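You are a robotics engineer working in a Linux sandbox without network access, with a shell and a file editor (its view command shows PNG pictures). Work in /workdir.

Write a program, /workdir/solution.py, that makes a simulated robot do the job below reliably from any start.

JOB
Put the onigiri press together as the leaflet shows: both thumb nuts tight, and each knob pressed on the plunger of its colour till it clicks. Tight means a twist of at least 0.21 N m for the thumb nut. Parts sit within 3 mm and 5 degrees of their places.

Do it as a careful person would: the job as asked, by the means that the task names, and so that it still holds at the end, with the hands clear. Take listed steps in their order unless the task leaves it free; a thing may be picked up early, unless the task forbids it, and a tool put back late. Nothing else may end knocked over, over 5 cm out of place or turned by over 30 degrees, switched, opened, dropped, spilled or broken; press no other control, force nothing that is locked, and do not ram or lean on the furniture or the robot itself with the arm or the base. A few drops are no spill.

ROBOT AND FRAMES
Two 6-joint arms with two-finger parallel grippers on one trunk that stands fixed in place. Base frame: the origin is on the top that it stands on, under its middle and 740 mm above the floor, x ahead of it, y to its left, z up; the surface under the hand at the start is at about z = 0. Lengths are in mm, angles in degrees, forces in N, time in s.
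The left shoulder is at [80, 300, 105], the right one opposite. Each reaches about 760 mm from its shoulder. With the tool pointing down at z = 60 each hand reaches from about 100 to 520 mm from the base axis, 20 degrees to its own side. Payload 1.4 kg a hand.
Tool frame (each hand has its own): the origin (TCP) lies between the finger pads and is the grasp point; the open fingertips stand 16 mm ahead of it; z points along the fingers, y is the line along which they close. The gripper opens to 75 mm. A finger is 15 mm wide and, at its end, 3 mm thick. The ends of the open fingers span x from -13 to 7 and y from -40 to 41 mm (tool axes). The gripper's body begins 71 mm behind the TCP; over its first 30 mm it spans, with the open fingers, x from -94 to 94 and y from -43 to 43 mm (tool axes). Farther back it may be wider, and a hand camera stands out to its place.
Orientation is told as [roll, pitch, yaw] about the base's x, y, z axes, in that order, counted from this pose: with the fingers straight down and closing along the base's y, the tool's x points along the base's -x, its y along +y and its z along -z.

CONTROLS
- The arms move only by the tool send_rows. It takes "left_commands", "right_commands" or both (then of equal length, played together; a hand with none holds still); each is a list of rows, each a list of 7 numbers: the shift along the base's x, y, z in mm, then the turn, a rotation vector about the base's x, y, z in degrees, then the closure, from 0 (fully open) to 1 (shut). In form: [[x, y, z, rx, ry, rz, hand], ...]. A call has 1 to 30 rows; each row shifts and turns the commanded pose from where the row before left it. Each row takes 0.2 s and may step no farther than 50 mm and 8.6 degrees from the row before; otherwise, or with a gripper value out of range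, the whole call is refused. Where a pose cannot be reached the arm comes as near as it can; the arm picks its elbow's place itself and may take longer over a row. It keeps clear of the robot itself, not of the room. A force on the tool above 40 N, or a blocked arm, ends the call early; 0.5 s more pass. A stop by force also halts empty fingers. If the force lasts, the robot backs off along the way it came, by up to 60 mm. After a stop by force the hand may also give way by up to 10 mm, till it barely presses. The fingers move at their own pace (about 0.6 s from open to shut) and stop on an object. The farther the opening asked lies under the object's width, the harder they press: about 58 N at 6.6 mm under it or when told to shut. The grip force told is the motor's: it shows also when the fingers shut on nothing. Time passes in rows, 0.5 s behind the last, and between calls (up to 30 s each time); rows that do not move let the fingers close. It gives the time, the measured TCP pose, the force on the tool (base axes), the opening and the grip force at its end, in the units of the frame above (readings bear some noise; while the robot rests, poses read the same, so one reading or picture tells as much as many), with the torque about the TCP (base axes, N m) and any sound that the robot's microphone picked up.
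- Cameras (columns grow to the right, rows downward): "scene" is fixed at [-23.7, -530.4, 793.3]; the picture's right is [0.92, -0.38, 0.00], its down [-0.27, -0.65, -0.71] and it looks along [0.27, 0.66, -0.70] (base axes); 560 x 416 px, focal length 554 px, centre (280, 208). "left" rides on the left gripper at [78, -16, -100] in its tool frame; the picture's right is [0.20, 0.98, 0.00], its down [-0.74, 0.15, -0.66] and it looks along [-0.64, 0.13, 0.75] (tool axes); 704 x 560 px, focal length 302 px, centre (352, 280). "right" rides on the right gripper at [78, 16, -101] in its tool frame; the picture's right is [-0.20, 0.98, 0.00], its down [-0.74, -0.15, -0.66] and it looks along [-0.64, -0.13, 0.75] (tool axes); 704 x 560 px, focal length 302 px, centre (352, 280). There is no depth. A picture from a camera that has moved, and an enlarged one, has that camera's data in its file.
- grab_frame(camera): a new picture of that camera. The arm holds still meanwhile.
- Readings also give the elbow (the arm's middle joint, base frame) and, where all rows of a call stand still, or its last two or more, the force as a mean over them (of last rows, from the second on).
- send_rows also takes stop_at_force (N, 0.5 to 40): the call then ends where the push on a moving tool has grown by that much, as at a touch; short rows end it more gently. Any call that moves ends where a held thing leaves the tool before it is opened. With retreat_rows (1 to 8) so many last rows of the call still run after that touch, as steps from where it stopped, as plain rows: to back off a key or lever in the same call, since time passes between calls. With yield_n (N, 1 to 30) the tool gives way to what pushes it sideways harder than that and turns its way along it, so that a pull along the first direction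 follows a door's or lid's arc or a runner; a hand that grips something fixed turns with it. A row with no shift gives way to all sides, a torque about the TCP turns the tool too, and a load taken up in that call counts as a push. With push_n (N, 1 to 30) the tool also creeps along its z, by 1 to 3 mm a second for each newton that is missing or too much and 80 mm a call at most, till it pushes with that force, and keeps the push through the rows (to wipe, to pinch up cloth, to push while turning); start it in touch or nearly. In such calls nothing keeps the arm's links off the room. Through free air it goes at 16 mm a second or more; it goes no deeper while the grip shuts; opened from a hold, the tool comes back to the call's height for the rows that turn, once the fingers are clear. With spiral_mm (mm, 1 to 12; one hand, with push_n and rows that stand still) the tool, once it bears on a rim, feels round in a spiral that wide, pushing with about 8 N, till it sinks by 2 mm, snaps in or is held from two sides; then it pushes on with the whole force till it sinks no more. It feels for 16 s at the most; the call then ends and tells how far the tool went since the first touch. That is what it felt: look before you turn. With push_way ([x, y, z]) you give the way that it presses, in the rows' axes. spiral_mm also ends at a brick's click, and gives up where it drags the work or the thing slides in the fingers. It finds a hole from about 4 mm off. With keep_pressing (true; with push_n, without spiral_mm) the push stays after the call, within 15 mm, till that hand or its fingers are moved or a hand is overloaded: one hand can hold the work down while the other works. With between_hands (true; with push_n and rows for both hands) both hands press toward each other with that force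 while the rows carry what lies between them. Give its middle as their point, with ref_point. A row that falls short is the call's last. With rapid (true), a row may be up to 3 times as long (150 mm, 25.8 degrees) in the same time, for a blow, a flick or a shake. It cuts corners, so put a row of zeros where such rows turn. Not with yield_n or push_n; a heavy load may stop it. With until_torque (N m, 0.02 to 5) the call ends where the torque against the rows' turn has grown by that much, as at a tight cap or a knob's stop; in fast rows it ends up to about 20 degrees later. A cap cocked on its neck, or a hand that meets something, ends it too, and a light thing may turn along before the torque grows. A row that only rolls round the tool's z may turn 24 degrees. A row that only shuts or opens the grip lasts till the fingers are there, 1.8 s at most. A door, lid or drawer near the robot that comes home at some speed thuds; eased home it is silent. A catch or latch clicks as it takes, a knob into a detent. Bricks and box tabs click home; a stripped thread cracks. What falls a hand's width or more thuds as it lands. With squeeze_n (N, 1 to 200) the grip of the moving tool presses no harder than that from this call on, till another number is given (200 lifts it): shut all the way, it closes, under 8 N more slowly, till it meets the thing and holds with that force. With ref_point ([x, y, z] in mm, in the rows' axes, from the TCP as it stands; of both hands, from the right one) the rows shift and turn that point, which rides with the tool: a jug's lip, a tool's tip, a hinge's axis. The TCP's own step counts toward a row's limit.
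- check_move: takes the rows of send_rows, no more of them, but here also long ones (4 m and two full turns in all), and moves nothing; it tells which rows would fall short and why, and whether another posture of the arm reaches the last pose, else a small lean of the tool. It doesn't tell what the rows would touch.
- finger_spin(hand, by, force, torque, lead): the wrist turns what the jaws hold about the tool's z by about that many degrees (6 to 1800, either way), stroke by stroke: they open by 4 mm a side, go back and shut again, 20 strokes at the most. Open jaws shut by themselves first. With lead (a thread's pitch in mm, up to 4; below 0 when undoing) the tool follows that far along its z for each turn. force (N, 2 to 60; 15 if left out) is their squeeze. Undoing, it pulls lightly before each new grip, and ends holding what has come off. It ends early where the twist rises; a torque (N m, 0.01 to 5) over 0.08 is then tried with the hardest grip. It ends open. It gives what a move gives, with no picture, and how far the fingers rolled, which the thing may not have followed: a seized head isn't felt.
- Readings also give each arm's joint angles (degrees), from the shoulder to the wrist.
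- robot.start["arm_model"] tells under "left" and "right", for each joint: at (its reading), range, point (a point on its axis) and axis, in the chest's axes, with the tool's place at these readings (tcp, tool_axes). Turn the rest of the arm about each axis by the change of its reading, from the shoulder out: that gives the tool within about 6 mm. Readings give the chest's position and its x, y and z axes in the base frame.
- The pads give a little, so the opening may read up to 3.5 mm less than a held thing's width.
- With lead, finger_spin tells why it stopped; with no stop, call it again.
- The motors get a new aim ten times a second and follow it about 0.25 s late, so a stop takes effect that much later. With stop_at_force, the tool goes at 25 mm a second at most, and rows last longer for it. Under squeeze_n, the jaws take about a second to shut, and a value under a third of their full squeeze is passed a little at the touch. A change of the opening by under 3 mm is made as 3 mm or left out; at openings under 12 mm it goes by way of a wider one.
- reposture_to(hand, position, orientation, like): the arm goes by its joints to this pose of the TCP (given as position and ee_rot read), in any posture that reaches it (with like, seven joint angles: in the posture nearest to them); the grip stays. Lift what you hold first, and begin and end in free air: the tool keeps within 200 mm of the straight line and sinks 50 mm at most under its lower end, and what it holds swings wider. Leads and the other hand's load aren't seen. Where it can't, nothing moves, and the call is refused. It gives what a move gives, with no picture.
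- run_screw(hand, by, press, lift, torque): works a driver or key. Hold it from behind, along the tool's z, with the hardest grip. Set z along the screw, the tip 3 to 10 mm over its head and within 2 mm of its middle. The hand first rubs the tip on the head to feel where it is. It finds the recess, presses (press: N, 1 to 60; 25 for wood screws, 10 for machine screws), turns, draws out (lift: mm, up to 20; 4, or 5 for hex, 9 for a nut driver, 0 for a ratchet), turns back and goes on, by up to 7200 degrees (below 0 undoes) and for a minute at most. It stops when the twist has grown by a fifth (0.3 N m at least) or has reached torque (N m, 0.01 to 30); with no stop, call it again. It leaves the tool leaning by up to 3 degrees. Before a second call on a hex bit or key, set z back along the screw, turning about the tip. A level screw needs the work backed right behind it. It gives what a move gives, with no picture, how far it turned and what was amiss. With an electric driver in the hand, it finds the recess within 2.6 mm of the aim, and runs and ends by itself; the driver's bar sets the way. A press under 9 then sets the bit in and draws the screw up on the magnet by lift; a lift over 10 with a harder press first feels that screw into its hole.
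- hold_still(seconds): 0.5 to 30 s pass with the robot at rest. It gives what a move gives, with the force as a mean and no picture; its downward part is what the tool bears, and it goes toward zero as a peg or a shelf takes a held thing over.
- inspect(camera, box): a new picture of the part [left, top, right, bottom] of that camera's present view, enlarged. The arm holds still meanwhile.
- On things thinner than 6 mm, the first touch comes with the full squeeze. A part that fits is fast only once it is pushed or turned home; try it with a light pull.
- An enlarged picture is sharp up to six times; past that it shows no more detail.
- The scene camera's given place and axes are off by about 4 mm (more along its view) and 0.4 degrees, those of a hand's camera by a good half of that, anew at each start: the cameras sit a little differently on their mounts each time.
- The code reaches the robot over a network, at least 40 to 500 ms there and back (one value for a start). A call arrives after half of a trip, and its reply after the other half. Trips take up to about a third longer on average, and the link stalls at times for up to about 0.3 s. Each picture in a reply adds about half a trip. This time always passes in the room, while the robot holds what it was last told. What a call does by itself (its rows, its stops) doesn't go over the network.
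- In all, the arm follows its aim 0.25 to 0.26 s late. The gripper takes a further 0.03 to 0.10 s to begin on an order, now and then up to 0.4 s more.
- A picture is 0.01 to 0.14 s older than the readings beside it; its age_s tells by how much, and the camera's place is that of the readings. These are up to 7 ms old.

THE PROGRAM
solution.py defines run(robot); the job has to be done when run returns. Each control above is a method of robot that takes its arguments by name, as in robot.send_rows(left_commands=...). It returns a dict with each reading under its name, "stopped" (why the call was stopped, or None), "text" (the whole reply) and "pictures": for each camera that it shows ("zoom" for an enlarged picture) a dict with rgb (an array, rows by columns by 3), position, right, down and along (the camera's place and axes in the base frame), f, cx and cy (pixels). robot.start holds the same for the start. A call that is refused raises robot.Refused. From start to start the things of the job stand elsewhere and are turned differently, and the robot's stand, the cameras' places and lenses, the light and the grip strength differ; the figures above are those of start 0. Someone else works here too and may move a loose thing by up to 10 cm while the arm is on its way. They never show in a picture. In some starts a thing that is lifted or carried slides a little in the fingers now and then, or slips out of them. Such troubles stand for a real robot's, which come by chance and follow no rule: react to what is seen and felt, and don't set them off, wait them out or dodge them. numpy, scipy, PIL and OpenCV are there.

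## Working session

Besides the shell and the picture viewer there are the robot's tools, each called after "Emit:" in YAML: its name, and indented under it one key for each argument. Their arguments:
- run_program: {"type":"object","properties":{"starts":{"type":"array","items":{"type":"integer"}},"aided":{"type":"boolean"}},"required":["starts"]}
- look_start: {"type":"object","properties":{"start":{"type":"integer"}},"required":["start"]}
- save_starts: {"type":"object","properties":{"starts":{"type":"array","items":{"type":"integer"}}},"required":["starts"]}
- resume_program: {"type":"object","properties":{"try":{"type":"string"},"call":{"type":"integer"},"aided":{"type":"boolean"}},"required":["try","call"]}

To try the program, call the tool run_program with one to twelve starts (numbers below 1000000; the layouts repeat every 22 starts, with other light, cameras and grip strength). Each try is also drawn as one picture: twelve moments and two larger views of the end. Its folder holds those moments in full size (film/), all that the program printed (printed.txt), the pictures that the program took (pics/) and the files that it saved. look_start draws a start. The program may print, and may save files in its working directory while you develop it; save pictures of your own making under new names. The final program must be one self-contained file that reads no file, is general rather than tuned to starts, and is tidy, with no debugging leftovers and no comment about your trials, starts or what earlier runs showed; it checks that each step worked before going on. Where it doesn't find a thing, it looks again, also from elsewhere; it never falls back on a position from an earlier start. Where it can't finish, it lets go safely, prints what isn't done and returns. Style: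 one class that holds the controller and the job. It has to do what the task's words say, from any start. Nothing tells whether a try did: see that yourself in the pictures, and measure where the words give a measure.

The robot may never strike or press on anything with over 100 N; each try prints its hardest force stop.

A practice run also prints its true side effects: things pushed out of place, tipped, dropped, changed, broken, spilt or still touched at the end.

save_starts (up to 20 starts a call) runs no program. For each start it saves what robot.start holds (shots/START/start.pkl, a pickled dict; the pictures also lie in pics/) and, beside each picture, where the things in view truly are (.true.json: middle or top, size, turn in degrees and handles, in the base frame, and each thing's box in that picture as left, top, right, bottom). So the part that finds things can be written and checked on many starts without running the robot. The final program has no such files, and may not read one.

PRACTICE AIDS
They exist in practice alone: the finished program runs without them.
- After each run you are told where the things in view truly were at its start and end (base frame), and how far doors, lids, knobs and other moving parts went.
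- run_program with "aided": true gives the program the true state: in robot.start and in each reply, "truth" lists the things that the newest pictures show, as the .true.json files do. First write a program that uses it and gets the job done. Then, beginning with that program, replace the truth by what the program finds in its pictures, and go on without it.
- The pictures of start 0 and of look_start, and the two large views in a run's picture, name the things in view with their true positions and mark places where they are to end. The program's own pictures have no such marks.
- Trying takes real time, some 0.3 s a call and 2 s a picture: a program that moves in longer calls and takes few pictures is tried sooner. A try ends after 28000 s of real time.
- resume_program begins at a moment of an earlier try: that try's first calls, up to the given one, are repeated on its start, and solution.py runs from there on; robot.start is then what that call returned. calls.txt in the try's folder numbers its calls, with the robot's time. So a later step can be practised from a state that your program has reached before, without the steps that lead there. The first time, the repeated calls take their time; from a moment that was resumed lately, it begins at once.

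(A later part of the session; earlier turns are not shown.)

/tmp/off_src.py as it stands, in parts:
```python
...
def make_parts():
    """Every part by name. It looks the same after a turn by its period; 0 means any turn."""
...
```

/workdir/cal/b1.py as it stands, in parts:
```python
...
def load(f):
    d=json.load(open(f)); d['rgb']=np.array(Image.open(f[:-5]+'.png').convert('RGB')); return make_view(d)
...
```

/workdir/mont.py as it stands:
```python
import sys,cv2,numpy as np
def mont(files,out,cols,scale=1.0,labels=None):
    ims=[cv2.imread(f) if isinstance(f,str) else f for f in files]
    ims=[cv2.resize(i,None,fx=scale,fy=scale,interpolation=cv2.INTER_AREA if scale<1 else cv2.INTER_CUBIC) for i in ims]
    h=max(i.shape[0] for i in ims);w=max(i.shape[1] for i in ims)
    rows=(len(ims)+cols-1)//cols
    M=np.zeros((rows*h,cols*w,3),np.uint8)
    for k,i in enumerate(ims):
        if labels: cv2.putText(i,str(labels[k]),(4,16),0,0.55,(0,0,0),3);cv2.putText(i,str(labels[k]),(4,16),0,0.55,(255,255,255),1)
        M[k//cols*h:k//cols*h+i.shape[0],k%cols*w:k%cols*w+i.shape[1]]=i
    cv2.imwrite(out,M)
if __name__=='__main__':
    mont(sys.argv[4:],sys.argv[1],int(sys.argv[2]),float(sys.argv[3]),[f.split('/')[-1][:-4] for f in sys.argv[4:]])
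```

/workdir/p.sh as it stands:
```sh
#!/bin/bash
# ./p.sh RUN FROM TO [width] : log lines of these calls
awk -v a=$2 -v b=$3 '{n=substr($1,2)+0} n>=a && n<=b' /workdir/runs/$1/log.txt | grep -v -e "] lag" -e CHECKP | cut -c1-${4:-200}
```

Emit:
run_program:
  starts: [224,300,301,302,303,304,305,306,307,308,309,310]

```text
start 224: the program ran to its end; ended at 833 s after 624 calls; force stops 0; side effects: none; picture: runs/046_start224/film.png
truly, at the start (base frame, mm): onigiri press base middle [349.0, 174.0, 57.0], turned -87.0 degrees; mould plate middle [453.0, 175.0, 9.0], turned -91.0 degrees; heart ring middle [324.0, 363.0, 18.0], turned 136.0 degrees; heart plunger middle [307.0, -76.0, 45.0], turned 130.0 degrees; triangle ring middle [238.0, 109.0, 18.0], turned 103.0 degrees; triangle plunger middle [477.0, -70.0, 45.0], turned 78.0 degrees; round ring middle [123.0, 103.0, 18.0], turned -118.0 degrees; round plunger middle [376.0, -38.0, 45.0], turned -1.0 degrees; guide bar middle [520.0, 177.0, 6.0], turned -88.0 degrees; pink knob middle [223.0, 302.0, 15.0], turned -164.0 degrees; yellow knob middle [225.0, 378.0, 15.0], turned 53.0 degrees; green knob middle [143.0, 314.0, 15.0], turned 90.0 degrees; thumb nut middle [460.0, 386.0, 9.0], turned -101.0 degrees; thumb nut middle [439.0, 321.0, 9.0], turned 119.0 degrees; green divider middle [320.0, -275.0, 25.0], turned -90.0 degrees; green divider middle [320.0, -235.0, 25.0], turned -90.0 degrees
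truly, at the end (base frame, mm): onigiri press base middle [349.0, 174.0, 57.0], turned -88.0 degrees; mould plate middle [349.0, 173.0, 29.0], turned -87.0 degrees; heart ring middle [345.0, 237.0, 49.0], turned -87.0 degrees; heart plunger middle [345.0, 236.0, 82.0], turned -87.0 degrees; triangle ring middle [347.0, 176.0, 49.0], turned 33.0 degrees; triangle plunger middle [346.0, 170.0, 82.0], turned 153.0 degrees; round ring middle [353.0, 111.0, 49.0], turned 22.0 degrees; round plunger middle [353.0, 112.0, 82.0], turned 1.0 degrees; guide bar middle [349.0, 173.0, 97.0], turned -87.0 degrees; pink knob middle [345.0, 236.0, 128.0], turned 137.0 degrees; yellow knob middle [348.0, 173.0, 128.0], turned -34.0 degrees; green knob middle [353.0, 112.0, 128.0], turned -103.0 degrees; thumb nut middle [354.0, 58.0, 111.0], turned -154.0 degrees; thumb nut middle [344.0, 290.0, 111.0], turned 115.0 degrees; pink band middle [240.0, -390.0, 50.0], turned -90.0 degrees; bento box middle [370.0, -425.0, 23.0], turned -90.0 degrees
END [] cpu 51

start 300: the program ran to its end; ended at 800 s after 651 calls; force stops 0; side effects: none; picture: runs/046_start300/film.png
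truly, at the start (base frame, mm): onigiri press base middle [336.0, 186.0, 57.0], turned -85.0 degrees; mould plate middle [450.0, 195.0, 9.0], turned 92.0 degrees; heart ring middle [230.0, 202.0, 18.0], turned -55.0 degrees; heart plunger middle [261.0, -68.0, 45.0], turned 14.0 degrees; triangle ring middle [200.0, 300.0, 18.0], turned -2.0 degrees; triangle plunger middle [104.0, 95.0, 45.0], turned -60.0 degrees; round ring middle [214.0, 69.0, 18.0], turned 46.0 degrees; round plunger middle [327.0, -91.0, 45.0], turned 92.0 degrees; guide bar middle [527.0, 54.0, 6.0], turned -87.0 degrees; pink knob middle [245.0, 398.0, 15.0], turned -24.0 degrees; yellow knob middle [117.0, 223.0, 15.0], turned 12.0 degrees; green knob middle [354.0, 404.0, 15.0], turned -78.0 degrees; thumb nut middle [525.0, 341.0, 9.0], turned -110.0 degrees; thumb nut middle [461.0, 400.0, 9.0], turned -83.0 degrees; green divider middle [320.0, -275.0, 25.0], turned -90.0 degrees; green divider middle [320.0, -235.0, 25.0], turned -90.0 degrees
truly, at the end (base frame, mm): onigiri press base middle [336.0, 186.0, 57.0], turned -85.0 degrees; mould plate middle [335.0, 186.0, 29.0], turned -85.0 degrees; heart ring middle [330.0, 250.0, 49.0], turned -85.0 degrees; heart plunger middle [330.0, 249.0, 82.0], turned -85.0 degrees; triangle ring middle [332.0, 190.0, 49.0], turned 35.0 degrees; triangle plunger middle [339.0, 187.0, 82.0], turned -85.0 degrees; round ring middle [340.0, 124.0, 49.0], turned 169.0 degrees; round plunger middle [340.0, 123.0, 82.0], turned 110.0 degrees; guide bar middle [336.0, 186.0, 97.0], turned -85.0 degrees; pink knob middle [330.0, 249.0, 128.0], turned -80.0 degrees; yellow knob middle [335.0, 186.0, 128.0], turned -134.0 degrees; green knob middle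 [340.0, 123.0, 128.0], turned -131.0 degrees; thumb nut middle [326.0, 302.0, 111.0], turned -152.0 degrees; thumb nut middle [345.0, 70.0, 111.0], turned 164.0 degrees; pink band middle [240.0, -390.0, 50.0], turned -90.0 degrees; bento box middle [370.0, -425.0, 23.0], turned -90.0 degrees
END [] cpu 52

start 301: the program ran to its end; ended at 863 s after 611 calls; force stops 0; side effects: none; picture: runs/046_start301/film.png
truly, at the start (base frame, mm): onigiri press base middle [338.0, 345.0, 57.0], turned -88.0 degrees; mould plate middle [460.0, 371.0, 9.0], turned -98.0 degrees; heart ring middle [224.0, 569.0, 18.0], turned -33.0 degrees; heart plunger middle [102.0, 150.0, 45.0], turned 8.0 degrees; triangle ring middle [225.0, 331.0, 18.0], turned -99.0 degrees; triangle plunger middle [509.0, 187.0, 45.0], turned 177.0 degrees; round ring middle [372.0, 129.0, 18.0], turned -56.0 degrees; round plunger middle [181.0, 220.0, 45.0], turned 118.0 degrees; guide bar middle [540.0, 370.0, 6.0], turned -91.0 degrees; pink knob middle [136.0, 482.0, 15.0], turned 4.0 degrees; yellow knob middle [470.0, 507.0, 15.0], turned 94.0 degrees; green knob middle [317.0, 519.0, 15.0], turned 8.0 degrees; thumb nut middle [163.0, 423.0, 9.0], turned -162.0 degrees; thumb nut middle [466.0, 567.0, 9.0], turned -28.0 degrees; bento box middle [370.0, -225.0, 23.0], turned -90.0 degrees; folded blue t-shirt middle [205.0, 759.0, 30.0], turned -89.0 degrees
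truly, at the end (base frame, mm): onigiri press base middle [338.0, 345.0, 57.0], turned -88.0 degrees; mould plate middle [337.0, 346.0, 29.0], turned -88.0 degrees; heart ring middle [335.0, 409.0, 49.0], turned -88.0 degrees; heart plunger middle [336.0, 408.0, 82.0], turned -85.0 degrees; triangle ring middle [341.0, 345.0, 49.0], turned -88.0 degrees; triangle plunger middle [336.0, 342.0, 82.0], turned 151.0 degrees; round ring middle [339.0, 283.0, 49.0], turned 52.0 degrees; round plunger middle [338.0, 282.0, 82.0], turned 116.0 degrees; guide bar middle [337.0, 346.0, 97.0], turned -88.0 degrees; pink knob middle [336.0, 408.0, 128.0], turned -52.0 degrees; yellow knob middle [337.0, 345.0, 128.0], turned 82.0 degrees; green knob middle [338.0, 282.0, 128.0], turned -123.0 degrees; thumb nut middle [341.0, 229.0, 111.0], turned 160.0 degrees; thumb nut middle [334.0, 461.0, 111.0], turned -67.0 degrees; bento box middle [370.0, -225.0, 23.0], turned -90.0 degrees; bento lid middle [500.0, -225.0, 20.0], turned -92.0 degrees
END [] cpu 55

start 302: the program ran to its end; ended at 922 s after 730 calls; force stops 0; side effects: none; picture: runs/046_start302/film.png
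truly, at the start (base frame, mm): onigiri press base middle [350.0, 170.0, 57.0], turned -90.0 degrees; mould plate middle [473.0, 30.0, 9.0], turned 88.0 degrees; heart ring middle [353.0, -65.0, 18.0], turned 103.0 degrees; heart plunger middle [225.0, 259.0, 45.0], turned -34.0 degrees; triangle ring middle [171.0, 172.0, 18.0], turned 160.0 degrees; triangle plunger middle [191.0, -160.0, 45.0], turned -149.0 degrees; round ring middle [179.0, -43.0, 18.0], turned 35.0 degrees; round plunger middle [222.0, 69.0, 45.0], turned -122.0 degrees; guide bar middle [540.0, 170.0, 6.0], turned -91.0 degrees; pink knob middle [456.0, 319.0, 15.0], turned 78.0 degrees; yellow knob middle [325.0, 366.0, 15.0], turned 55.0 degrees; green knob middle [252.0, 337.0, 15.0], turned -51.0 degrees; thumb nut middle [273.0, 130.0, 9.0], turned -93.0 degrees; thumb nut middle [140.0, 291.0, 9.0], turned -178.0 degrees; green divider middle [320.0, -275.0, 25.0], turned -90.0 degrees; green divider middle [320.0, -235.0, 25.0], turned -90.0 degrees
truly, at the end (base frame, mm): onigiri press base middle [350.0, 170.0, 57.0], turned -90.0 degrees; mould plate middle [350.0, 171.0, 29.0], turned -90.0 degrees; heart ring middle [350.0, 233.0, 49.0], turned -89.0 degrees; heart plunger middle [349.0, 234.0, 82.0], turned -90.0 degrees; triangle ring middle [348.0, 167.0, 49.0], turned 150.0 degrees; triangle plunger middle [354.0, 171.0, 82.0], turned -90.0 degrees; round ring middle [350.0, 108.0, 49.0], turned -172.0 degrees; round plunger middle [349.0, 107.0, 82.0], turned -90.0 degrees; guide bar middle [350.0, 169.0, 97.0], turned -90.0 degrees; pink knob middle [350.0, 234.0, 128.0], turned 79.0 degrees; yellow knob middle [350.0, 171.0, 128.0], turned 11.0 degrees; green knob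 middle [349.0, 107.0, 128.0], turned -114.0 degrees; thumb nut middle [350.0, 286.0, 111.0], turned 158.0 degrees; thumb nut middle [350.0, 54.0, 111.0], turned -21.0 degrees; pink band middle [240.0, -390.0, 50.0], turned -90.0 degrees; bento box middle [370.0, -425.0, 23.0], turned -90.0 degrees
Trying again, as the heart plunger is in doubt.
END [] cpu 67

start 303: the program ran to its end; ended at 1102 s after 696 calls; force stops 0; side effects: none; picture: runs/046_start303/film.png
truly, at the start (base frame, mm): onigiri press base middle [356.0, 252.0, 57.0], turned -92.0 degrees; mould plate middle [475.0, 213.0, 9.0], turned -92.0 degrees; heart ring middle [229.0, 188.0, 18.0], turned 175.0 degrees; heart plunger middle [323.0, 43.0, 45.0], turned 148.0 degrees; triangle ring middle [151.0, -31.0, 18.0], turned 62.0 degrees; triangle plunger middle [234.0, 291.0, 45.0], turned -167.0 degrees; round ring middle [209.0, 103.0, 18.0], turned 155.0 degrees; round plunger middle [489.0, 9.0, 45.0], turned 3.0 degrees; guide bar middle [540.0, 220.0, 6.0], turned -91.0 degrees; yellow knob middle [167.0, 306.0, 15.0], turned 55.0 degrees; green knob middle [536.0, 443.0, 15.0], turned 172.0 degrees; thumb nut middle [461.0, 367.0, 9.0], turned -148.0 degrees; thumb nut middle [274.0, 454.0, 9.0], turned 17.0 degrees; bento box middle [370.0, -375.0, 23.0], turned -90.0 degrees; green divider middle [320.0, -225.0, 25.0], turned -90.0 degrees; green divider middle [320.0, -185.0, 25.0], turned -90.0 degrees
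truly, at the end (base frame, mm): onigiri press base middle [356.0, 252.0, 57.0], turned -92.0 degrees; mould plate middle [356.0, 252.0, 29.0], turned -92.0 degrees; heart ring middle [357.0, 315.0, 49.0], turned -92.0 degrees; heart plunger middle [356.0, 314.0, 82.0], turned -93.0 degrees; triangle ring middle [354.0, 255.0, 49.0], turned 28.0 degrees; triangle plunger middle [353.0, 249.0, 82.0], turned 148.0 degrees; round ring middle [353.0, 189.0, 49.0], turned -72.0 degrees; round plunger middle [352.0, 190.0, 82.0], turned 18.0 degrees; guide bar middle [355.0, 252.0, 97.0], turned -92.0 degrees; pink knob middle [356.0, 314.0, 128.0], turned -153.0 degrees; yellow knob middle [355.0, 253.0, 128.0], turned -110.0 degrees; green knob middle [352.0, 190.0, 128.0], turned 143.0 degrees; thumb nut middle [360.0, 368.0, 111.0], turned 157.0 degrees; thumb nut middle [351.0, 136.0, 111.0], turned -70.0 degrees; pink band middle [240.0, -340.0, 50.0], turned -90.0 degrees; bento box middle [370.0, -375.0, 23.0], turned -90.0 degrees
END [] cpu 74

start 304: the program ran to its end; ended at 919 s after 691 calls; force stops 0; side effects: none; picture: runs/046_start304/film.png
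truly, at the start (base frame, mm): onigiri press base middle [317.0, 346.0, 57.0], turned -86.0 degrees; mould plate middle [457.0, 300.0, 9.0], turned 92.0 degrees; heart ring middle [169.0, 326.0, 18.0], turned -129.0 degrees; heart plunger middle [124.0, 121.0, 45.0], turned -87.0 degrees; triangle ring middle [316.0, 556.0, 18.0], turned 56.0 degrees; triangle plunger middle [217.0, 218.0, 45.0], turned -105.0 degrees; round ring middle [275.0, 119.0, 18.0], turned -81.0 degrees; round plunger middle [418.0, 146.0, 45.0], turned 142.0 degrees; guide bar middle [540.0, 370.0, 6.0], turned -91.0 degrees; pink knob middle [460.0, 499.0, 15.0], turned 90.0 degrees; yellow knob middle [171.0, 456.0, 15.0], turned 29.0 degrees; green knob middle [245.0, 598.0, 15.0], turned 167.0 degrees; thumb nut middle [201.0, 531.0, 9.0], turned -135.0 degrees; thumb nut middle [438.0, 584.0, 9.0], turned -136.0 degrees; bento box middle [370.0, -225.0, 23.0], turned -90.0 degrees; bento lid middle [500.0, -225.0, 20.0], turned -92.0 degrees
truly, at the end (base frame, mm): onigiri press base middle [317.0, 346.0, 57.0], turned -86.0 degrees; mould plate middle [317.0, 347.0, 29.0], turned -86.0 degrees; heart ring middle [312.0, 410.0, 49.0], turned -86.0 degrees; heart plunger middle [311.0, 409.0, 82.0], turned -85.0 degrees; triangle ring middle [321.0, 347.0, 49.0], turned -86.0 degrees; triangle plunger middle [321.0, 347.0, 82.0], turned -86.0 degrees; round ring middle [321.0, 284.0, 49.0], turned 45.0 degrees; round plunger middle [321.0, 284.0, 82.0], turned 160.0 degrees; guide bar middle [317.0, 346.0, 97.0], turned 94.0 degrees; pink knob middle [312.0, 409.0, 128.0], turned 80.0 degrees; yellow knob middle [317.0, 347.0, 128.0], turned -40.0 degrees; green knob middle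 [321.0, 284.0, 128.0], turned 93.0 degrees; thumb nut middle [325.0, 231.0, 111.0], turned 118.0 degrees; thumb nut middle [309.0, 462.0, 111.0], turned -154.0 degrees; bento box middle [370.0, -225.0, 23.0], turned -90.0 degrees; bento lid middle [500.0, -225.0, 20.0], turned -92.0 degrees
Trying again, as the guide bar does not go into its place.
END [] cpu 71

start 305: the program ran to its end; ended at 2580 s after 1094 calls; force stops 0; side effects: none; picture: runs/046_start305/film.png
truly, at the start (base frame, mm): onigiri press base middle [360.0, 195.0, 57.0], turned -87.0 degrees; mould plate middle [467.0, 95.0, 9.0], turned -89.0 degrees; heart ring middle [115.0, 70.0, 18.0], turned 164.0 degrees; heart plunger middle [217.0, 62.0, 45.0], turned 156.0 degrees; triangle ring middle [135.0, 214.0, 18.0], turned -161.0 degrees; triangle plunger middle [380.0, -15.0, 45.0], turned -137.0 degrees; round ring middle [190.0, -70.0, 18.0], turned 151.0 degrees; round plunger middle [298.0, -81.0, 45.0], turned 80.0 degrees; guide bar middle [535.0, 188.0, 6.0], turned -91.0 degrees; pink knob middle [201.0, 385.0, 15.0], turned -27.0 degrees; yellow knob middle [506.0, 373.0, 15.0], turned -125.0 degrees; green knob middle [199.0, 318.0, 15.0], turned -169.0 degrees; thumb nut middle [394.0, 389.0, 9.0], turned 132.0 degrees; thumb nut middle [465.0, 312.0, 9.0], turned -144.0 degrees; green divider middle [320.0, -275.0, 25.0], turned -90.0 degrees; green divider middle [320.0, -235.0, 25.0], turned -90.0 degrees
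truly, at the end (base frame, mm): onigiri press base middle [360.0, 195.0, 57.0], turned -87.0 degrees; mould plate middle [292.0, 245.0, 22.0], turned -61.0 degrees; heart ring middle [115.0, 70.0, 18.0], turned 164.0 degrees; heart plunger middle [217.0, 62.0, 45.0], turned 156.0 degrees; triangle ring middle [135.0, 214.0, 18.0], turned -161.0 degrees; triangle plunger middle [403.0, -85.0, 9.0], turned -173.0 degrees; round ring middle [190.0, -70.0, 18.0], turned 151.0 degrees; round plunger middle [298.0, -81.0, 45.0], turned 80.0 degrees; guide bar middle [535.0, 188.0, 6.0], turned -91.0 degrees; pink knob middle [201.0, 385.0, 15.0], turned -27.0 degrees; yellow knob middle [506.0, 373.0, 15.0], turned -125.0 degrees; green knob middle [171.0, 342.0, 15.0], turned 111.0 degrees; thumb nut middle [394.0, 389.0, 9.0], turned 132.0 degrees; thumb nut middle [245.0, 203.0, 9.0], turned 172.0 degrees; pink band middle [240.0, -390.0, 50.0], turned -90.0 degrees; bento box middle [370.0, -425.0, 23.0], turned -90.0 degrees
Trying again, as the arm was stopped: stopped in row 7 (left hand): the held thing left the tool; the commanded pose is now the measured one.
Trying again, as the mould plate is not to be found.
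Trying again, as the arm was stopped: stopped in row 7 (left hand): the held thing left the tool; the commanded pose is now the measured one.
Trying again, as the mould plate is not to be found.
Trying again, as the mould plate is not to be found.
Trying again, as the mould plate is not to be found.
Trying again, as the mould plate is not to be found.
Trying again, as the mould plate is not to be found.
Trying again, as there is no way to grip the mould plate.
END ['mould plate', 'heart ring', 'triangle ring', 'round ring', 'heart plunger', 'triangle plunger', 'round plunger', 'guide bar', 'first thumb nut', 'second thumb nut', 'pink knob', 'yellow knob', 'green knob'] cpu 1153

start 306: the program ran to its end; ended at 838 s after 604 calls; force stops 0; side effects: none; picture: runs/046_start306/film.png
truly, at the start (base frame, mm): onigiri press base middle [345.0, 168.0, 57.0], turned -93.0 degrees; mould plate middle [461.0, 152.0, 9.0], turned -82.0 degrees; heart ring middle [168.0, 334.0, 18.0], turned -120.0 degrees; heart plunger middle [223.0, 214.0, 45.0], turned 128.0 degrees; triangle ring middle [222.0, 18.0, 18.0], turned 137.0 degrees; triangle plunger middle [522.0, -37.0, 45.0], turned -89.0 degrees; round ring middle [169.0, -99.0, 18.0], turned 126.0 degrees; round plunger middle [392.0, -82.0, 45.0], turned -90.0 degrees; guide bar middle [541.0, 192.0, 6.0], turned -91.0 degrees; pink knob middle [237.0, 377.0, 15.0], turned -72.0 degrees; yellow knob middle [514.0, 365.0, 15.0], turned -102.0 degrees; green knob middle [246.0, 295.0, 15.0], turned -98.0 degrees; thumb nut middle [435.0, 320.0, 9.0], turned 83.0 degrees; thumb nut middle [581.0, 428.0, 9.0], turned 45.0 degrees; green divider middle [320.0, -275.0, 25.0], turned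 -90.0 degrees; green divider middle [320.0, -235.0, 25.0], turned -90.0 degrees
truly, at the end (base frame, mm): onigiri press base middle [345.0, 168.0, 57.0], turned -93.0 degrees; mould plate middle [346.0, 169.0, 29.0], turned -93.0 degrees; heart ring middle [349.0, 232.0, 49.0], turned -93.0 degrees; heart plunger middle [349.0, 232.0, 82.0], turned -93.0 degrees; triangle ring middle [344.0, 166.0, 49.0], turned 147.0 degrees; triangle plunger middle [351.0, 168.0, 82.0], turned -93.0 degrees; round ring middle [343.0, 107.0, 49.0], turned -104.0 degrees; round plunger middle [343.0, 106.0, 82.0], turned -68.0 degrees; guide bar middle [346.0, 168.0, 97.0], turned -93.0 degrees; pink knob middle [349.0, 232.0, 128.0], turned -135.0 degrees; yellow knob middle [347.0, 169.0, 128.0], turned -135.0 degrees; green knob middle [343.0, 106.0, 128.0], turned 166.0 degrees; thumb nut middle [351.0, 284.0, 111.0], turned 62.0 degrees; thumb nut middle [339.0, 53.0, 111.0], turned -25.0 degrees; pink band middle [240.0, -390.0, 50.0], turned -90.0 degrees; bento box middle [370.0, -425.0, 23.0], turned -90.0 degrees
END [] cpu 51

start 307: the program ran to its end; ended at 856 s after 659 calls; force stops 0; side effects: none; picture: runs/046_start307/film.png
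truly, at the start (base frame, mm): onigiri press base middle [367.0, 483.0, 57.0], turned -91.0 degrees; mould plate middle [467.0, 501.0, 9.0], turned -92.0 degrees; heart ring middle [243.0, 537.0, 18.0], turned -7.0 degrees; heart plunger middle [261.0, 635.0, 45.0], turned 150.0 degrees; triangle ring middle [210.0, 329.0, 18.0], turned 101.0 degrees; triangle plunger middle [416.0, 265.0, 45.0], turned 108.0 degrees; round ring middle [327.0, 237.0, 18.0], turned 83.0 degrees; round plunger middle [127.0, 367.0, 45.0], turned 99.0 degrees; guide bar middle [540.0, 470.0, 6.0], turned -91.0 degrees; pink knob middle [112.0, 525.0, 15.0], turned 33.0 degrees; yellow knob middle [493.0, 670.0, 15.0], turned 62.0 degrees; green knob middle [414.0, 670.0, 15.0], turned -129.0 degrees; thumb nut middle [258.0, 420.0, 9.0], turned -171.0 degrees; thumb nut middle [91.0, 660.0, 9.0], turned 164.0 degrees; bento box middle [370.0, -125.0, 23.0], turned -90.0 degrees; bento lid middle [500.0, -125.0, 20.0], turned -92.0 degrees
truly, at the end (base frame, mm): onigiri press base middle [367.0, 483.0, 57.0], turned -91.0 degrees; mould plate middle [367.0, 483.0, 29.0], turned -91.0 degrees; heart ring middle [367.0, 546.0, 49.0], turned -91.0 degrees; heart plunger middle [368.0, 547.0, 82.0], turned -91.0 degrees; triangle ring middle [366.0, 479.0, 49.0], turned 149.0 degrees; triangle plunger middle [367.0, 480.0, 82.0], turned 149.0 degrees; round ring middle [365.0, 420.0, 49.0], turned -160.0 degrees; round plunger middle [366.0, 420.0, 82.0], turned 37.0 degrees; guide bar middle [368.0, 484.0, 97.0], turned -91.0 degrees; pink knob middle [368.0, 547.0, 128.0], turned 5.0 degrees; yellow knob middle [369.0, 484.0, 128.0], turned 26.0 degrees; green knob middle [366.0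, 420.0, 128.0], turned 163.0 degrees; thumb nut middle [365.0, 367.0, 111.0], turned 115.0 degrees; thumb nut middle [369.0, 599.0, 111.0], turned 66.0 degrees; bento box middle [370.0, -125.0, 23.0], turned -90.0 degrees; bento lid middle [500.0, -125.0, 20.0], turned -92.0 degrees
END [] cpu 56

start 308: the program ran to its end; ended at 801 s after 650 calls; force stops 0; side effects: none; picture: runs/046_start308/film.png
truly, at the start (base frame, mm): onigiri press base middle [350.0, 170.0, 57.0], turned -90.0 degrees; mould plate middle [466.0, 161.0, 9.0], turned -90.0 degrees; heart ring middle [191.0, 306.0, 18.0], turned 64.0 degrees; heart plunger middle [236.0, 131.0, 45.0], turned -85.0 degrees; triangle ring middle [384.0, 364.0, 18.0], turned 90.0 degrees; triangle plunger middle [257.0, -39.0, 45.0], turned -96.0 degrees; round ring middle [449.0, -56.0, 18.0], turned 137.0 degrees; round plunger middle [353.0, -85.0, 45.0], turned 124.0 degrees; guide bar middle [532.0, 115.0, 6.0], turned -92.0 degrees; pink knob middle [158.0, 206.0, 15.0], turned -42.0 degrees; yellow knob middle [243.0, 209.0, 15.0], turned 163.0 degrees; green knob middle [338.0, -13.0, 15.0], turned 94.0 degrees; thumb nut middle [462.0, 291.0, 9.0], turned -92.0 degrees; thumb nut middle [478.0, 348.0, 9.0], turned 67.0 degrees; green divider middle [320.0, -275.0, 25.0], turned -90.0 degrees; green divider middle [320.0, -235.0, 25.0], turned -90.0 degrees
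truly, at the end (base frame, mm): onigiri press base middle [350.0, 170.0, 57.0], turned -90.0 degrees; mould plate middle [350.0, 169.0, 29.0], turned -90.0 degrees; heart ring middle [350.0, 233.0, 49.0], turned -91.0 degrees; heart plunger middle [351.0, 233.0, 82.0], turned -90.0 degrees; triangle ring middle [348.0, 173.0, 49.0], turned 30.0 degrees; triangle plunger middle [354.0, 170.0, 82.0], turned -90.0 degrees; round ring middle [350.0, 107.0, 49.0], turned 123.0 degrees; round plunger middle [350.0, 107.0, 82.0], turned 147.0 degrees; guide bar middle [351.0, 169.0, 97.0], turned -90.0 degrees; pink knob middle [351.0, 233.0, 128.0], turned 64.0 degrees; yellow knob middle [350.0, 170.0, 128.0], turned 137.0 degrees; green knob middle [350.0, 107.0, 128.0], turned 137.0 degrees; thumb nut middle [350.0, 286.0, 111.0], turned 159.0 degrees; thumb nut middle [350.0, 54.0, 111.0], turned 26.0 degrees; pink band middle [240.0, -390.0, 50.0], turned -90.0 degrees; bento box middle [370.0, -425.0, 23.0], turned -90.0 degrees
END [] cpu 53

start 309: the program ran to its end; ended at 997 s after 626 calls; force stops 0; side effects: none; picture: runs/046_start309/film.png
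truly, at the start (base frame, mm): onigiri press base middle [256.0, 129.0, 57.0], turned -94.0 degrees; mould plate middle [404.0, 135.0, 9.0], turned -88.0 degrees; heart ring middle [110.0, 169.0, 18.0], turned 117.0 degrees; heart plunger middle [163.0, -55.0, 45.0], turned 8.0 degrees; triangle ring middle [93.0, 37.0, 18.0], turned 11.0 degrees; triangle plunger middle [296.0, -105.0, 45.0], turned 114.0 degrees; round ring middle [429.0, -131.0, 18.0], turned 81.0 degrees; round plunger middle [398.0, -35.0, 45.0], turned 71.0 degrees; guide bar middle [489.0, 144.0, 6.0], turned 91.0 degrees; pink knob middle [282.0, 338.0, 15.0], turned 60.0 degrees; yellow knob middle [160.0, 252.0, 15.0], turned -112.0 degrees; green knob middle [170.0, 311.0, 15.0], turned 162.0 degrees; thumb nut middle [351.0, 325.0, 9.0], turned 0.0 degrees; thumb nut middle [454.0, 333.0, 9.0], turned 32.0 degrees; upper bento tier middle [405.0, -265.0, 26.0], turned -87.0 degrees; green divider middle [270.0, -285.0, 25.0], turned -90.0 degrees
truly, at the end (base frame, mm): onigiri press base middle [256.0, 129.0, 57.0], turned -94.0 degrees; mould plate middle [257.0, 129.0, 29.0], turned -94.0 degrees; heart ring middle [260.0, 192.0, 49.0], turned -94.0 degrees; heart plunger middle [261.0, 192.0, 82.0], turned -94.0 degrees; triangle ring middle [255.0, 133.0, 49.0], turned 26.0 degrees; triangle plunger middle [256.0, 125.0, 82.0], turned 147.0 degrees; round ring middle [252.0, 65.0, 49.0], turned 67.0 degrees; round plunger middle [252.0, 64.0, 82.0], turned 70.0 degrees; guide bar middle [256.0, 128.0, 97.0], turned 86.0 degrees; pink knob middle [261.0, 192.0, 128.0], turned 14.0 degrees; yellow knob middle [258.0, 128.0, 128.0], turned 63.0 degrees; green knob middle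 [252.0, 64.0, 128.0], turned -174.0 degrees; thumb nut middle [264.0, 245.0, 111.0], turned -26.0 degrees; thumb nut middle [248.0, 13.0, 111.0], turned -69.0 degrees; pink band middle [190.0, -440.0, 50.0], turned -90.0 degrees; bento box middle [320.0, -475.0, 23.0], turned -90.0 degrees
END [] cpu 54

start 310: the program ran to its end; ended at 771 s after 639 calls; force stops 0; side effects: none; picture: runs/046_start310/film.png
truly, at the start (base frame, mm): onigiri press base middle [283.0, 172.0, 57.0], turned -90.0 degrees; mould plate middle [395.0, 146.0, 9.0], turned -84.0 degrees; heart ring middle [94.0, -11.0, 18.0], turned 75.0 degrees; heart plunger middle [323.0, -74.0, 45.0], turned -158.0 degrees; triangle ring middle [152.0, 191.0, 18.0], turned 71.0 degrees; triangle plunger middle [169.0, 66.0, 45.0], turned -72.0 degrees; round ring middle [223.0, -79.0, 18.0], turned -136.0 degrees; round plunger middle [373.0, -2.0, 45.0], turned -19.0 degrees; guide bar middle [473.0, 80.0, 6.0], turned -91.0 degrees; pink knob middle [378.0, 398.0, 15.0], turned 65.0 degrees; yellow knob middle [227.0, 375.0, 15.0], turned 119.0 degrees; green knob middle [194.0, 280.0, 15.0], turned 102.0 degrees; thumb nut middle [474.0, 397.0, 9.0], turned 18.0 degrees; thumb nut middle [413.0, 333.0, 9.0], turned -44.0 degrees; upper bento tier middle [405.0, -215.0, 26.0], turned -87.0 degrees; bento lid middle [450.0, -425.0, 20.0], turned -92.0 degrees
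truly, at the end (base frame, mm): onigiri press base middle [283.0, 172.0, 57.0], turned -90.0 degrees; mould plate middle [283.0, 171.0, 29.0], turned -90.0 degrees; heart ring middle [283.0, 233.0, 49.0], turned -89.0 degrees; heart plunger middle [282.0, 233.0, 82.0], turned -90.0 degrees; triangle ring middle [288.0, 171.0, 49.0], turned -89.0 degrees; triangle plunger middle [289.0, 172.0, 82.0], turned -90.0 degrees; round ring middle [285.0, 108.0, 49.0], turned -142.0 degrees; round plunger middle [285.0, 108.0, 82.0], turned -20.0 degrees; guide bar middle [283.0, 171.0, 97.0], turned -90.0 degrees; pink knob middle [282.0, 233.0, 128.0], turned 40.0 degrees; yellow knob middle [285.0, 172.0, 128.0], turned 34.0 degrees; green knob middle [285.0, 108.0, 128.0], turned -137.0 degrees; thumb nut middle [284.0, 56.0, 111.0], turned -64.0 degrees; thumb nut middle [282.0, 288.0, 111.0], turned -62.0 degrees; pink band middle [190.0, -390.0, 50.0], turned -90.0 degrees; bento box middle [320.0, -425.0, 23.0], turned -90.0 degrees
END [] cpu 53
```

```bash
cd /workdir; grep -v -e " lag " -e " look " runs/046_start305/log.txt | head -90 | cut -c1-210
```

```text
[25 t54] survey 14 8
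[25 t54] CHECKPOINT survey call 25
[25 t54] plan mould plate 10 68.0 2.48
[38 t68] grip mould plate 55.2 56.0
[40 t69] hold [ 0.47  0.01  0.3   0.01 -0.03  0.05]
[45 t80]    < send_rows stopped in row 7 (left hand): the held thing left the tool; the commanded pose is now the measured one 
[45 t80] MISHAP RuntimeError('the arm was stopped: stopped in row 7 (left hand): the held thing left the tool; the commanded pose is now the measured one') | travel:1329 < carry:1832 < fit:1996 < step:2207 < as
[52 t87] spot mould plate [ 362. -251.    6.] 0.67
[60 t100] examined mould plate [ 235.07 -366.4   128.68  -53.56 -141.01  -53.33] 136.39 -0.03
[62 t108] spot mould plate [299. 172.  24.] 0.62
[72 t121] examined mould plate [346.43 174.76  48.27 107.53 112.51  31.8 ] 148.78 0.18
[74 t129] spot mould plate [308. 271.  60.] 0.57
[84 t139] examined mould plate [ 350.62  228.99   12.14 -117.94 -124.22   11.87] 168.53 0.33
[86 t149] spot mould plate [371. 280.  15.] 0.42
[88 t153] spot mould plate [335. 307.   6.] 0.86
[98 t164] examined mould plate [347.39 220.24  41.67  82.11  84.51  52.59] 111.04 0.18
[100 t172] spot mould plate [362. 280.  24.] 0.89
[106 t184] examined mould plate [ 353.03  206.45   19.91 -124.28 -129.34    0.99] 179.11 0.17
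[108 t192] spot mould plate [344. 118.   6.] 0.63
[114 t201] examined mould plate [ 353.07  214.65   20.73 -120.83 -125.96   -0.88] 174.52 0.23
[116 t208] spot mould plate [335. 316.   6.] 1.52
[122 t215] examined mould plate [ 364.21  229.56   51.98 -101.38 -126.14  -40.68] 148.93 0.28
[124 t223] spot mould plate [578. 154.  69.] 1.43
[130 t234] examined mould plate [613.75 -37.84 113.13 -63.95  39.76  -6.03] 75.26 -0.03
[132 t241] spot mould plate [ 326. -143.    6.] 1.04
[140 t253] examined mould plate [ 407.75 -307.48  149.34  -95.68   64.26   -1.64] 115.25 -0.03
[144 t264] spot mould plate [308. -98.  78.] 0.73
[152 t282] examined mould plate [ 433.52 -274.63  142.76   94.9    56.33  131.11] 79.91 0.16
[156 t291] spot mould plate [335. 253.   6.] 1.31
[164 t301] examined mould plate [ 352.34  232.22    9.83 -118.35 -124.97   11.42] 169.33 0.35
[168 t311] spot mould plate [254. 298.   6.] 0.92
[176 t321] examined mould plate [ 351.84  231.93   16.32 -120.55 -126.59    7.84] 172.82 0.38
[178 t329] spot mould plate [ 362. -170.    6.] 0.98
[184 t344] examined mould plate [155.98 -72.73 105.7  -70.25 -89.4  -71.98] 102.4 -0.03
[188 t354] spot mould plate [380. 208.   6.] 0.44
[192 t358] spot mould plate [380. 208.   6.] 0.44
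[192 t358] MISHAP RuntimeError('the mould plate is not to be found') | find:1471 < pick:1737 < fit:1982 < step:2207 < assemble:2220
[198 t365] spot mould plate [ 308. -134.   15.] 0.56
[206 t381] examined mould plate [ 368.97 -239.75  157.02  -75.48   64.54   -4.22] 99.28 0.23
[208 t390] spot mould plate [344. 262.   6.] 0.55
[214 t399] examined mould plate [351.93 232.41   8.36   4.09  -4.77 -86.69] 5.7 0.14
[216 t407] spot mould plate [335. 190.  96.] 0.67
[226 t418] examined mould plate [ 385.41  162.64   10.19 -119.53  112.11  -17.98] 160.38 0.76
[229 t424] plan triangle plunger 15 36.0 9.54
[240 t437] grip triangle plunger 11.1 12.0
[242 t439] hold [-1.19 -0.98  1.29 -0.27  0.12  0.07]
[242 t439] put_down triangle plunger [255.23 160.03   0.12  -0.28  -0.21 120.07] 0.29
[244 t442]    < send_rows stopped in row 7 (left hand): the held thing left the tool; the commanded pose is now the measured one heard: thud
[244 t442] MISHAP RuntimeError('the arm was stopped: stopped in row 7 (left hand): the held thing left the tool; the commanded pose is now the measured one') | travel:1329 < carry:1832 < put_down:1899 < make_ro
[251 t455] spot mould plate [317. 163.   6.] 0.39
[253 t459] spot mould plate [389. 253.  33.] 0.85
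[259 t468] examined mould plate [ 351.15  230.48   16.09 -118.85 -125.39   11.28] 169.86 0.3
[263 t477] spot mould plate [389. -53.   6.] 0.85
[271 t493] examined mould plate [330.52 119.66  93.01  46.48  31.4  110.  ] 47.17 0.12
[273 t501] spot mould plate [371.  -8.  60.] 1.19
[279 t514] examined mould plate [ 353.23  115.18   93.29 -144.29   11.07   77.01] 121.88 0.13
[281 t521] spot mould plate [362. 172.   6.] 0.99
[291 t533] examined mould plate [351.08 229.25  18.55 122.96 129.32   4.98] 176.48 0.29
[293 t544] spot mould plate [335. 298.   6.] 1.23
[299 t558] examined mould plate [350.85 219.12   4.42  -4.53   5.93 -86.65] 6.77 0.19
[301 t567] spot mould plate [ 416. -107.    6.] 1.91
[307 t581] examined mould plate [372.13 102.54  97.86 117.5   13.62 132.8 ] 83.37 0.2
[309 t589] spot mould plate [ 317. -143.    6.] 2.08
[315 t604] examined mould plate [374.5   29.46 121.73 -59.   -42.91 -47.7 ] 70.48 0.18
[317 t615] spot mould plate [ 362. -161.   24.] 1.61
[323 t633] examined mould plate [333.35 110.34 113.87 -43.71  65.56  21.37] 78.23 0.09
[325 t642] spot mould plate [335. 244.   6.] 0.9
[333 t656] examined mould plate [ 352.4   190.25   19.95 -122.83 -126.51   12.52] 171.26 0.28
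[335 t663] spot mould plate [ 353. -224.   42.] 1.76
[341 t678] examined mould plate [ 437.48 -303.31  220.28 -169.65  -53.41   18.13] 168.29 0.18
[343 t686] spot mould plate [407. -53.   6.] 3.63
[349 t699] examined mould plate [ 380.   -138.6   174.47   55.08  -90.66  -90.62] 91.02 -0.03
[351 t709] spot mould plate [200. -71.   6.] 0.75
[357 t726] examined mould plate [  73.5  -217.05   97.39   87.65    9.84  -94.36] 76.16 0.16
[359 t736] spot mould plate [308. 181.   6.] 0.34
[361 t741] spot mould plate [308. 181.   6.] 0.34
[363 t746] spot mould plate [ 299. -251.    6.] 0.87
[369 t764] examined mould plate [ 442.64 -364.11  117.01   35.47    6.82  -51.95] 34.85 0.16
[369 t764] MISHAP RuntimeError('the mould plate is not to be found') | find:1471 < pick:1737 < fit:1982 < step:2207 < assemble:2220
[373 t775] spot mould plate [569. 163.  78.] 0.62
[379 t791] examined mould plate [544.08 195.6   31.32 -95.35 -93.62  47.44] 125.86 0.42
[381 t799] spot mould plate [344. 316.  15.] 0.66
[391 t810] examined mould plate [351.19 232.14   4.35  -6.22   4.91 -86.78] 7.19 0.26
[395 t821] spot mould plate [398. -53.  15.] 0.86
[401 t834] examined mould plate [383.98 114.89 126.63 113.35   0.5   91.61] 96.02 0.14
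[403 t843] spot mould plate [308. 217.  42.] 0.79
[415 t854] examined mould plate [ 352.81  205.09   18.25 -120.41 -127.67    1.36] 175.41 0.23
[419 t864] spot mould plate [353. -26. 105.] 0.87
[427 t881] examined mould plate [ 343.72  163.64  107.55 -129.82  -43.73 -113.02] 100.92 0.02
[429 t892] spot mould plate [326. 163.   6.] 0.78
```

View /workdir/runs/046_start305/film.png

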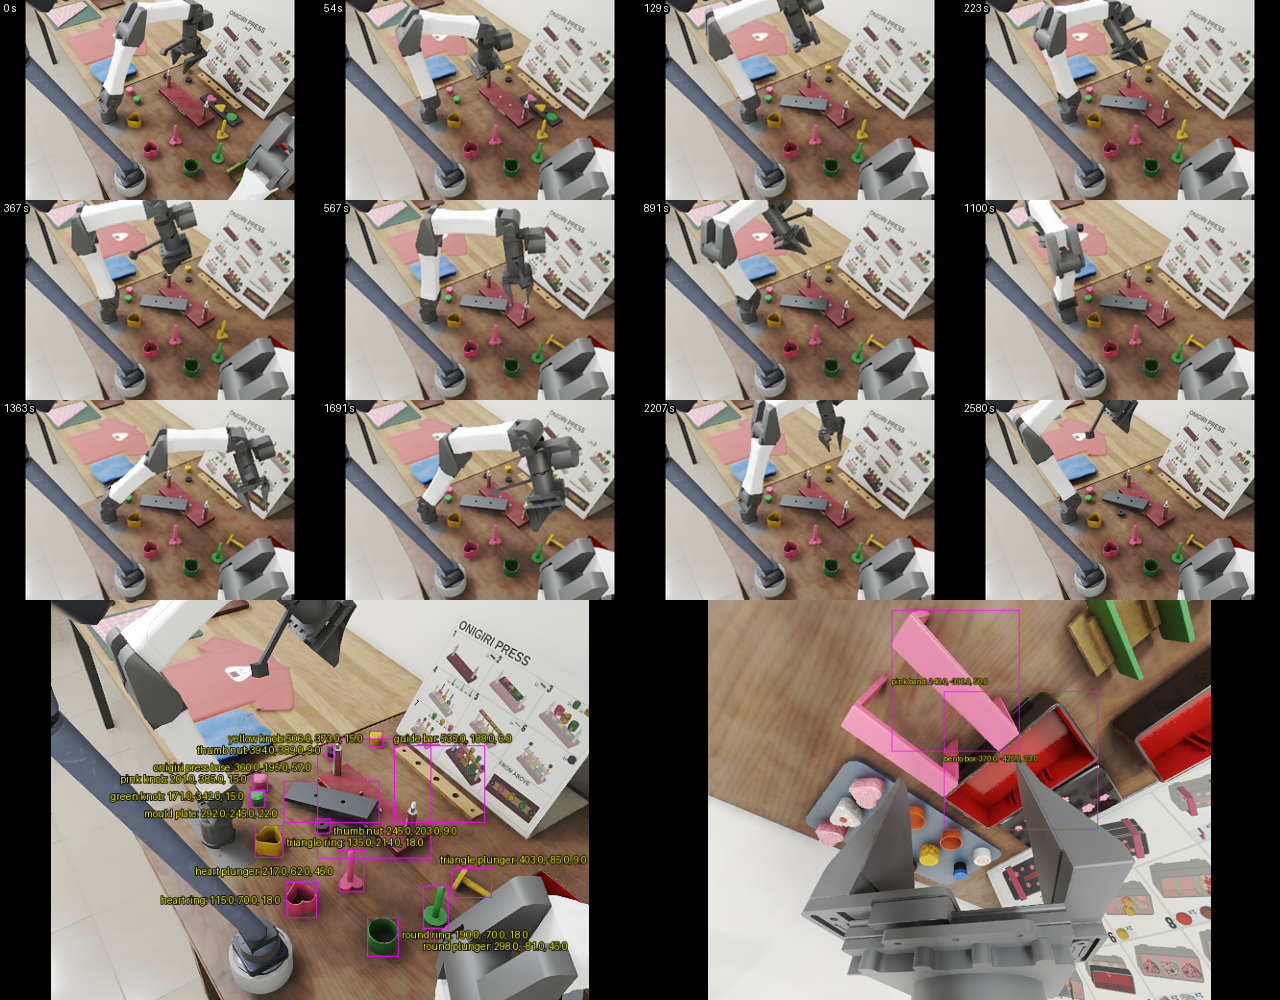

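```bash
cd /workdir; r=runs/046_start305; python3 mont.py /tmp/m.png 3 0.7 $r/fit0062.jpg $r/fit0072.jpg $r/fit0084.jpg $r/fit0222.jpg $r/fit0224.jpg $r/fit0226.jpg; ls cal | tr '\n' ' '; ./p.sh 046_start305 216 232 200 | grep -v " lag "; grep -n -e "examined" $r/log.txt | awk '$NF>0.5' | cut -c1-160; grep -e MISHAP -e " plan " -e put_down $r/log.txt | cut -c1-110 | tail -14
```

```text
D.json F.json b1.py b2.py b3.py b4.py b5.py bars.pkl c1.py c2.py c3.py c4.py c5.py c6.py c7.py cm.py cm2.py cm3.py cm4.py cm5.py cm6.py d1.py d2.py h1.py kin.pkl kin5.pkl mock.py off.py p1.py p2.py p3.py p4.py q1.py q2.py r1.py r2.py r3.py r4.py vis0.py w1.py [216 t407]   look x1.0 0.6s bas q0.61 v0.7; guibar q0.87 v1.0; pinkno q0.67 v1.0; yelkno q0.81 v1.0; grekno q0.80 v1.0; firthunut q0.81 v1.0; secthunut q0.76 v0.9
[216 t407] spot mould plate [335. 190.  96.] 0.67
[218 t410]   look x1.5 0.6s bas q0.60 v1.0; guibar q0.85 v0.8; pinkno q0.81 v0.6; triplu q0.82 v0.5; yelkno q0.77 v0.5; firthunut q0.82 v1.0; secthunut q0.72 v1.0
[222 t414]   look x1.3 0.7s bas q0.55 v1.0; guibar q0.82 v0.7; heaplu q0.84 v1.0; triplu q0.88 v0.8; yelkno q0.88 v0.8; rourin q0.83 v0.7; rouplu q0.86 v1.0; firthunut q0.69 v1.0; secthunut~ q0.44 v0.
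[226 t418]   look x1.3 0.1s bas q0.65 v0.9; guibar q0.72 v0.6; heaplu q0.88 v0.4; triplu q0.81 v1.0
[226 t418] examined mould plate [ 385.41  162.64   10.19 -119.53  112.11  -17.98] 160.38 0.76
[227 t418]   look x2.4 0.2s bas~ q0.42 v0.8; moupla! q0.66 v0.3 c0.1; guibar q0.82 v0.5
[229 t424]   look x2.5 0.5s bas! q0.31 v0.7; moupla~ q0.84 v0.4 c0.0; firthunut q0.54 v0.3
[229 t424] plan triangle plunger 15 36.0 9.54
[231 t427]   look x1.0 0.4s moupla! q0.39 v0.4 c0.0; guibar q0.87 v0.6; triplu q0.79 v1.0; rouplu q0.82 v1.0; bas? q0.70 v0.4
206:[226 t418] examined mould plate [ 385.41  162.64   10.19 -119.53  112.11  -17.98] 160.38 0.76
1082:[1066 t2541] examined mould plate [382.   233.78  18.13 123.14 129.29   1.18] 178.37 0.81
[25 t54] plan mould plate 10 68.0 2.48
[45 t80] MISHAP RuntimeError('the arm was stopped: stopped in row 7 (left hand): the held thing left the tool;
[192 t358] MISHAP RuntimeError('the mould plate is not to be found') | find:1471 < pick:1737 < fit:1982 < step
[229 t424] plan triangle plunger 15 36.0 9.54
[242 t439] put_down triangle plunger [255.23 160.03   0.12  -0.28  -0.21 120.07] 0.29
[244 t442] MISHAP RuntimeError('the arm was stopped: stopped in row 7 (left hand): the held thing left the too
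[369 t764] MISHAP RuntimeError('the mould plate is not to be found') | find:1471 < pick:1737 < fit:1982 < step
[523 t1144] MISHAP RuntimeError('the mould plate is not to be found') | find:1471 < pick:1737 < fit:1982 < ste
[659 t1491] MISHAP RuntimeError('the mould plate is not to be found') | find:1471 < pick:1737 < fit:1982 < ste
[811 t1912] MISHAP RuntimeError('the mould plate is not to be found') | find:1471 < pick:1737 < fit:1982 < ste
[969 t2312] MISHAP RuntimeError('the mould plate is not to be found') | find:1471 < pick:1737 < fit:1982 < ste
[1069 t2550] plan first thumb nut 10 52.64 0.3
[1078 t2561] put_down first thumb nut [254.87 205.08   0.16   0.1    1.04 -52.54] 1.01
[1091 t2575] MISHAP RuntimeError('there is no way to grip the mould plate') | make_room:1791 < fit:1983 < step[ WARN:0@0.018] global loadsave.cpp:275 findDecoder imread_('runs/046_start305/fit0224.jpg'): can't open/read file: check file path/integrity
Traceback (most recent call last):
  File "/workdir/mont.py", line 13, in <module>
    mont(sys.argv[4:],sys.argv[1],int(sys.argv[2]),float(sys.argv[3]),[f.split('/')[-1][:-4] for f in sys.argv[4:]])
    ~~~~^^^^^^^^^^^^^^^^^^^^^^^^^^^^^^^^^^^^^^^^^^^^^^^^^^^^^^^^^^^^^^^^^^^^^^^^^^^^^^^^^^^^^^^^^^^^^^^^^^^^^^^^^^^^
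  File "/workdir/mont.py", line 4, in mont
    ims=[cv2.resize(i,None,fx=scale,fy=scale,interpolation=cv2.INTER_AREA if scale<1 else cv2.INTER_CUBIC) for i in ims]
         ~~~~~~~~~~^^^^^^^^^^^^^^^^^^^^^^^^^^^^^^^^^^^^^^^^^^^^^^^^^^^^^^^^^^^^^^^^^^^^^^^^^^^^^^^^^^^^^^^
cv2.error: OpenCV(4.12.0) /io/opencv/modules/imgproc/src/resize.cpp:4208: error: (-215:Assertion failed) !ssize.empty() in function 'resize'
```

View /tmp/m.png

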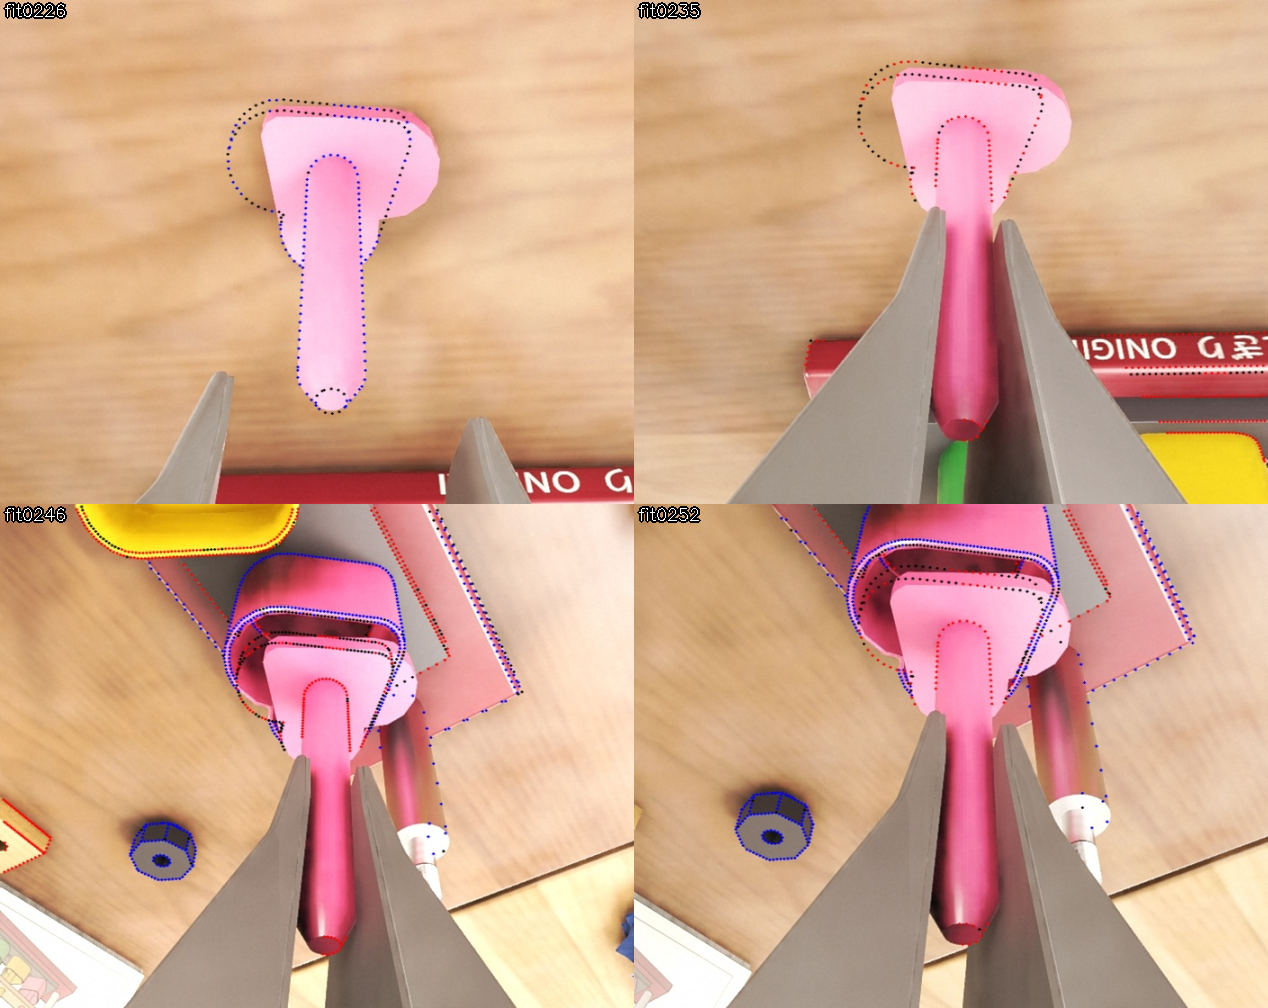

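```bash
cd /workdir; ls runs/046_start305/examine*.pkl | wc -l; ls runs/046_start305/examine*.pkl | head -5; cd cal; cat > u1.py <<'E'
from off import *
rows=[]
for n in sys.argv[1:]:
    d=pickle.load(open('../runs/046_start305/examine%s.pkl'%n,'rb')); print(d['spot'])
    rows.append(np.hstack([v['rgb'][...,::-1] for v in d['close']]))
    rows.append(np.hstack([cv2.cvtColor(np.uint8(127.5*(1+v['evidence'][1])),cv2.COLOR_GRAY2BGR) for v in d['close']]))
cv2.imwrite('/tmp/m.png',cv2.resize(np.vstack(rows),None,fx=.6,fy=.6,interpolation=cv2.INTER_AREA))
print(np.unique(make_parts()['mould plate'].mesh.paint))
E
python3 u1.py 72 84
```

```text
100
runs/046_start305/examine1001.pkl
runs/046_start305/examine1015.pkl
runs/046_start305/examine1025.pkl
runs/046_start305/examine1037.pkl
runs/046_start305/examine1045.pkl
[380. 127.  24.]
[308. 271.  51.]
['green' 'grey' 'pink' 'yellow']
```

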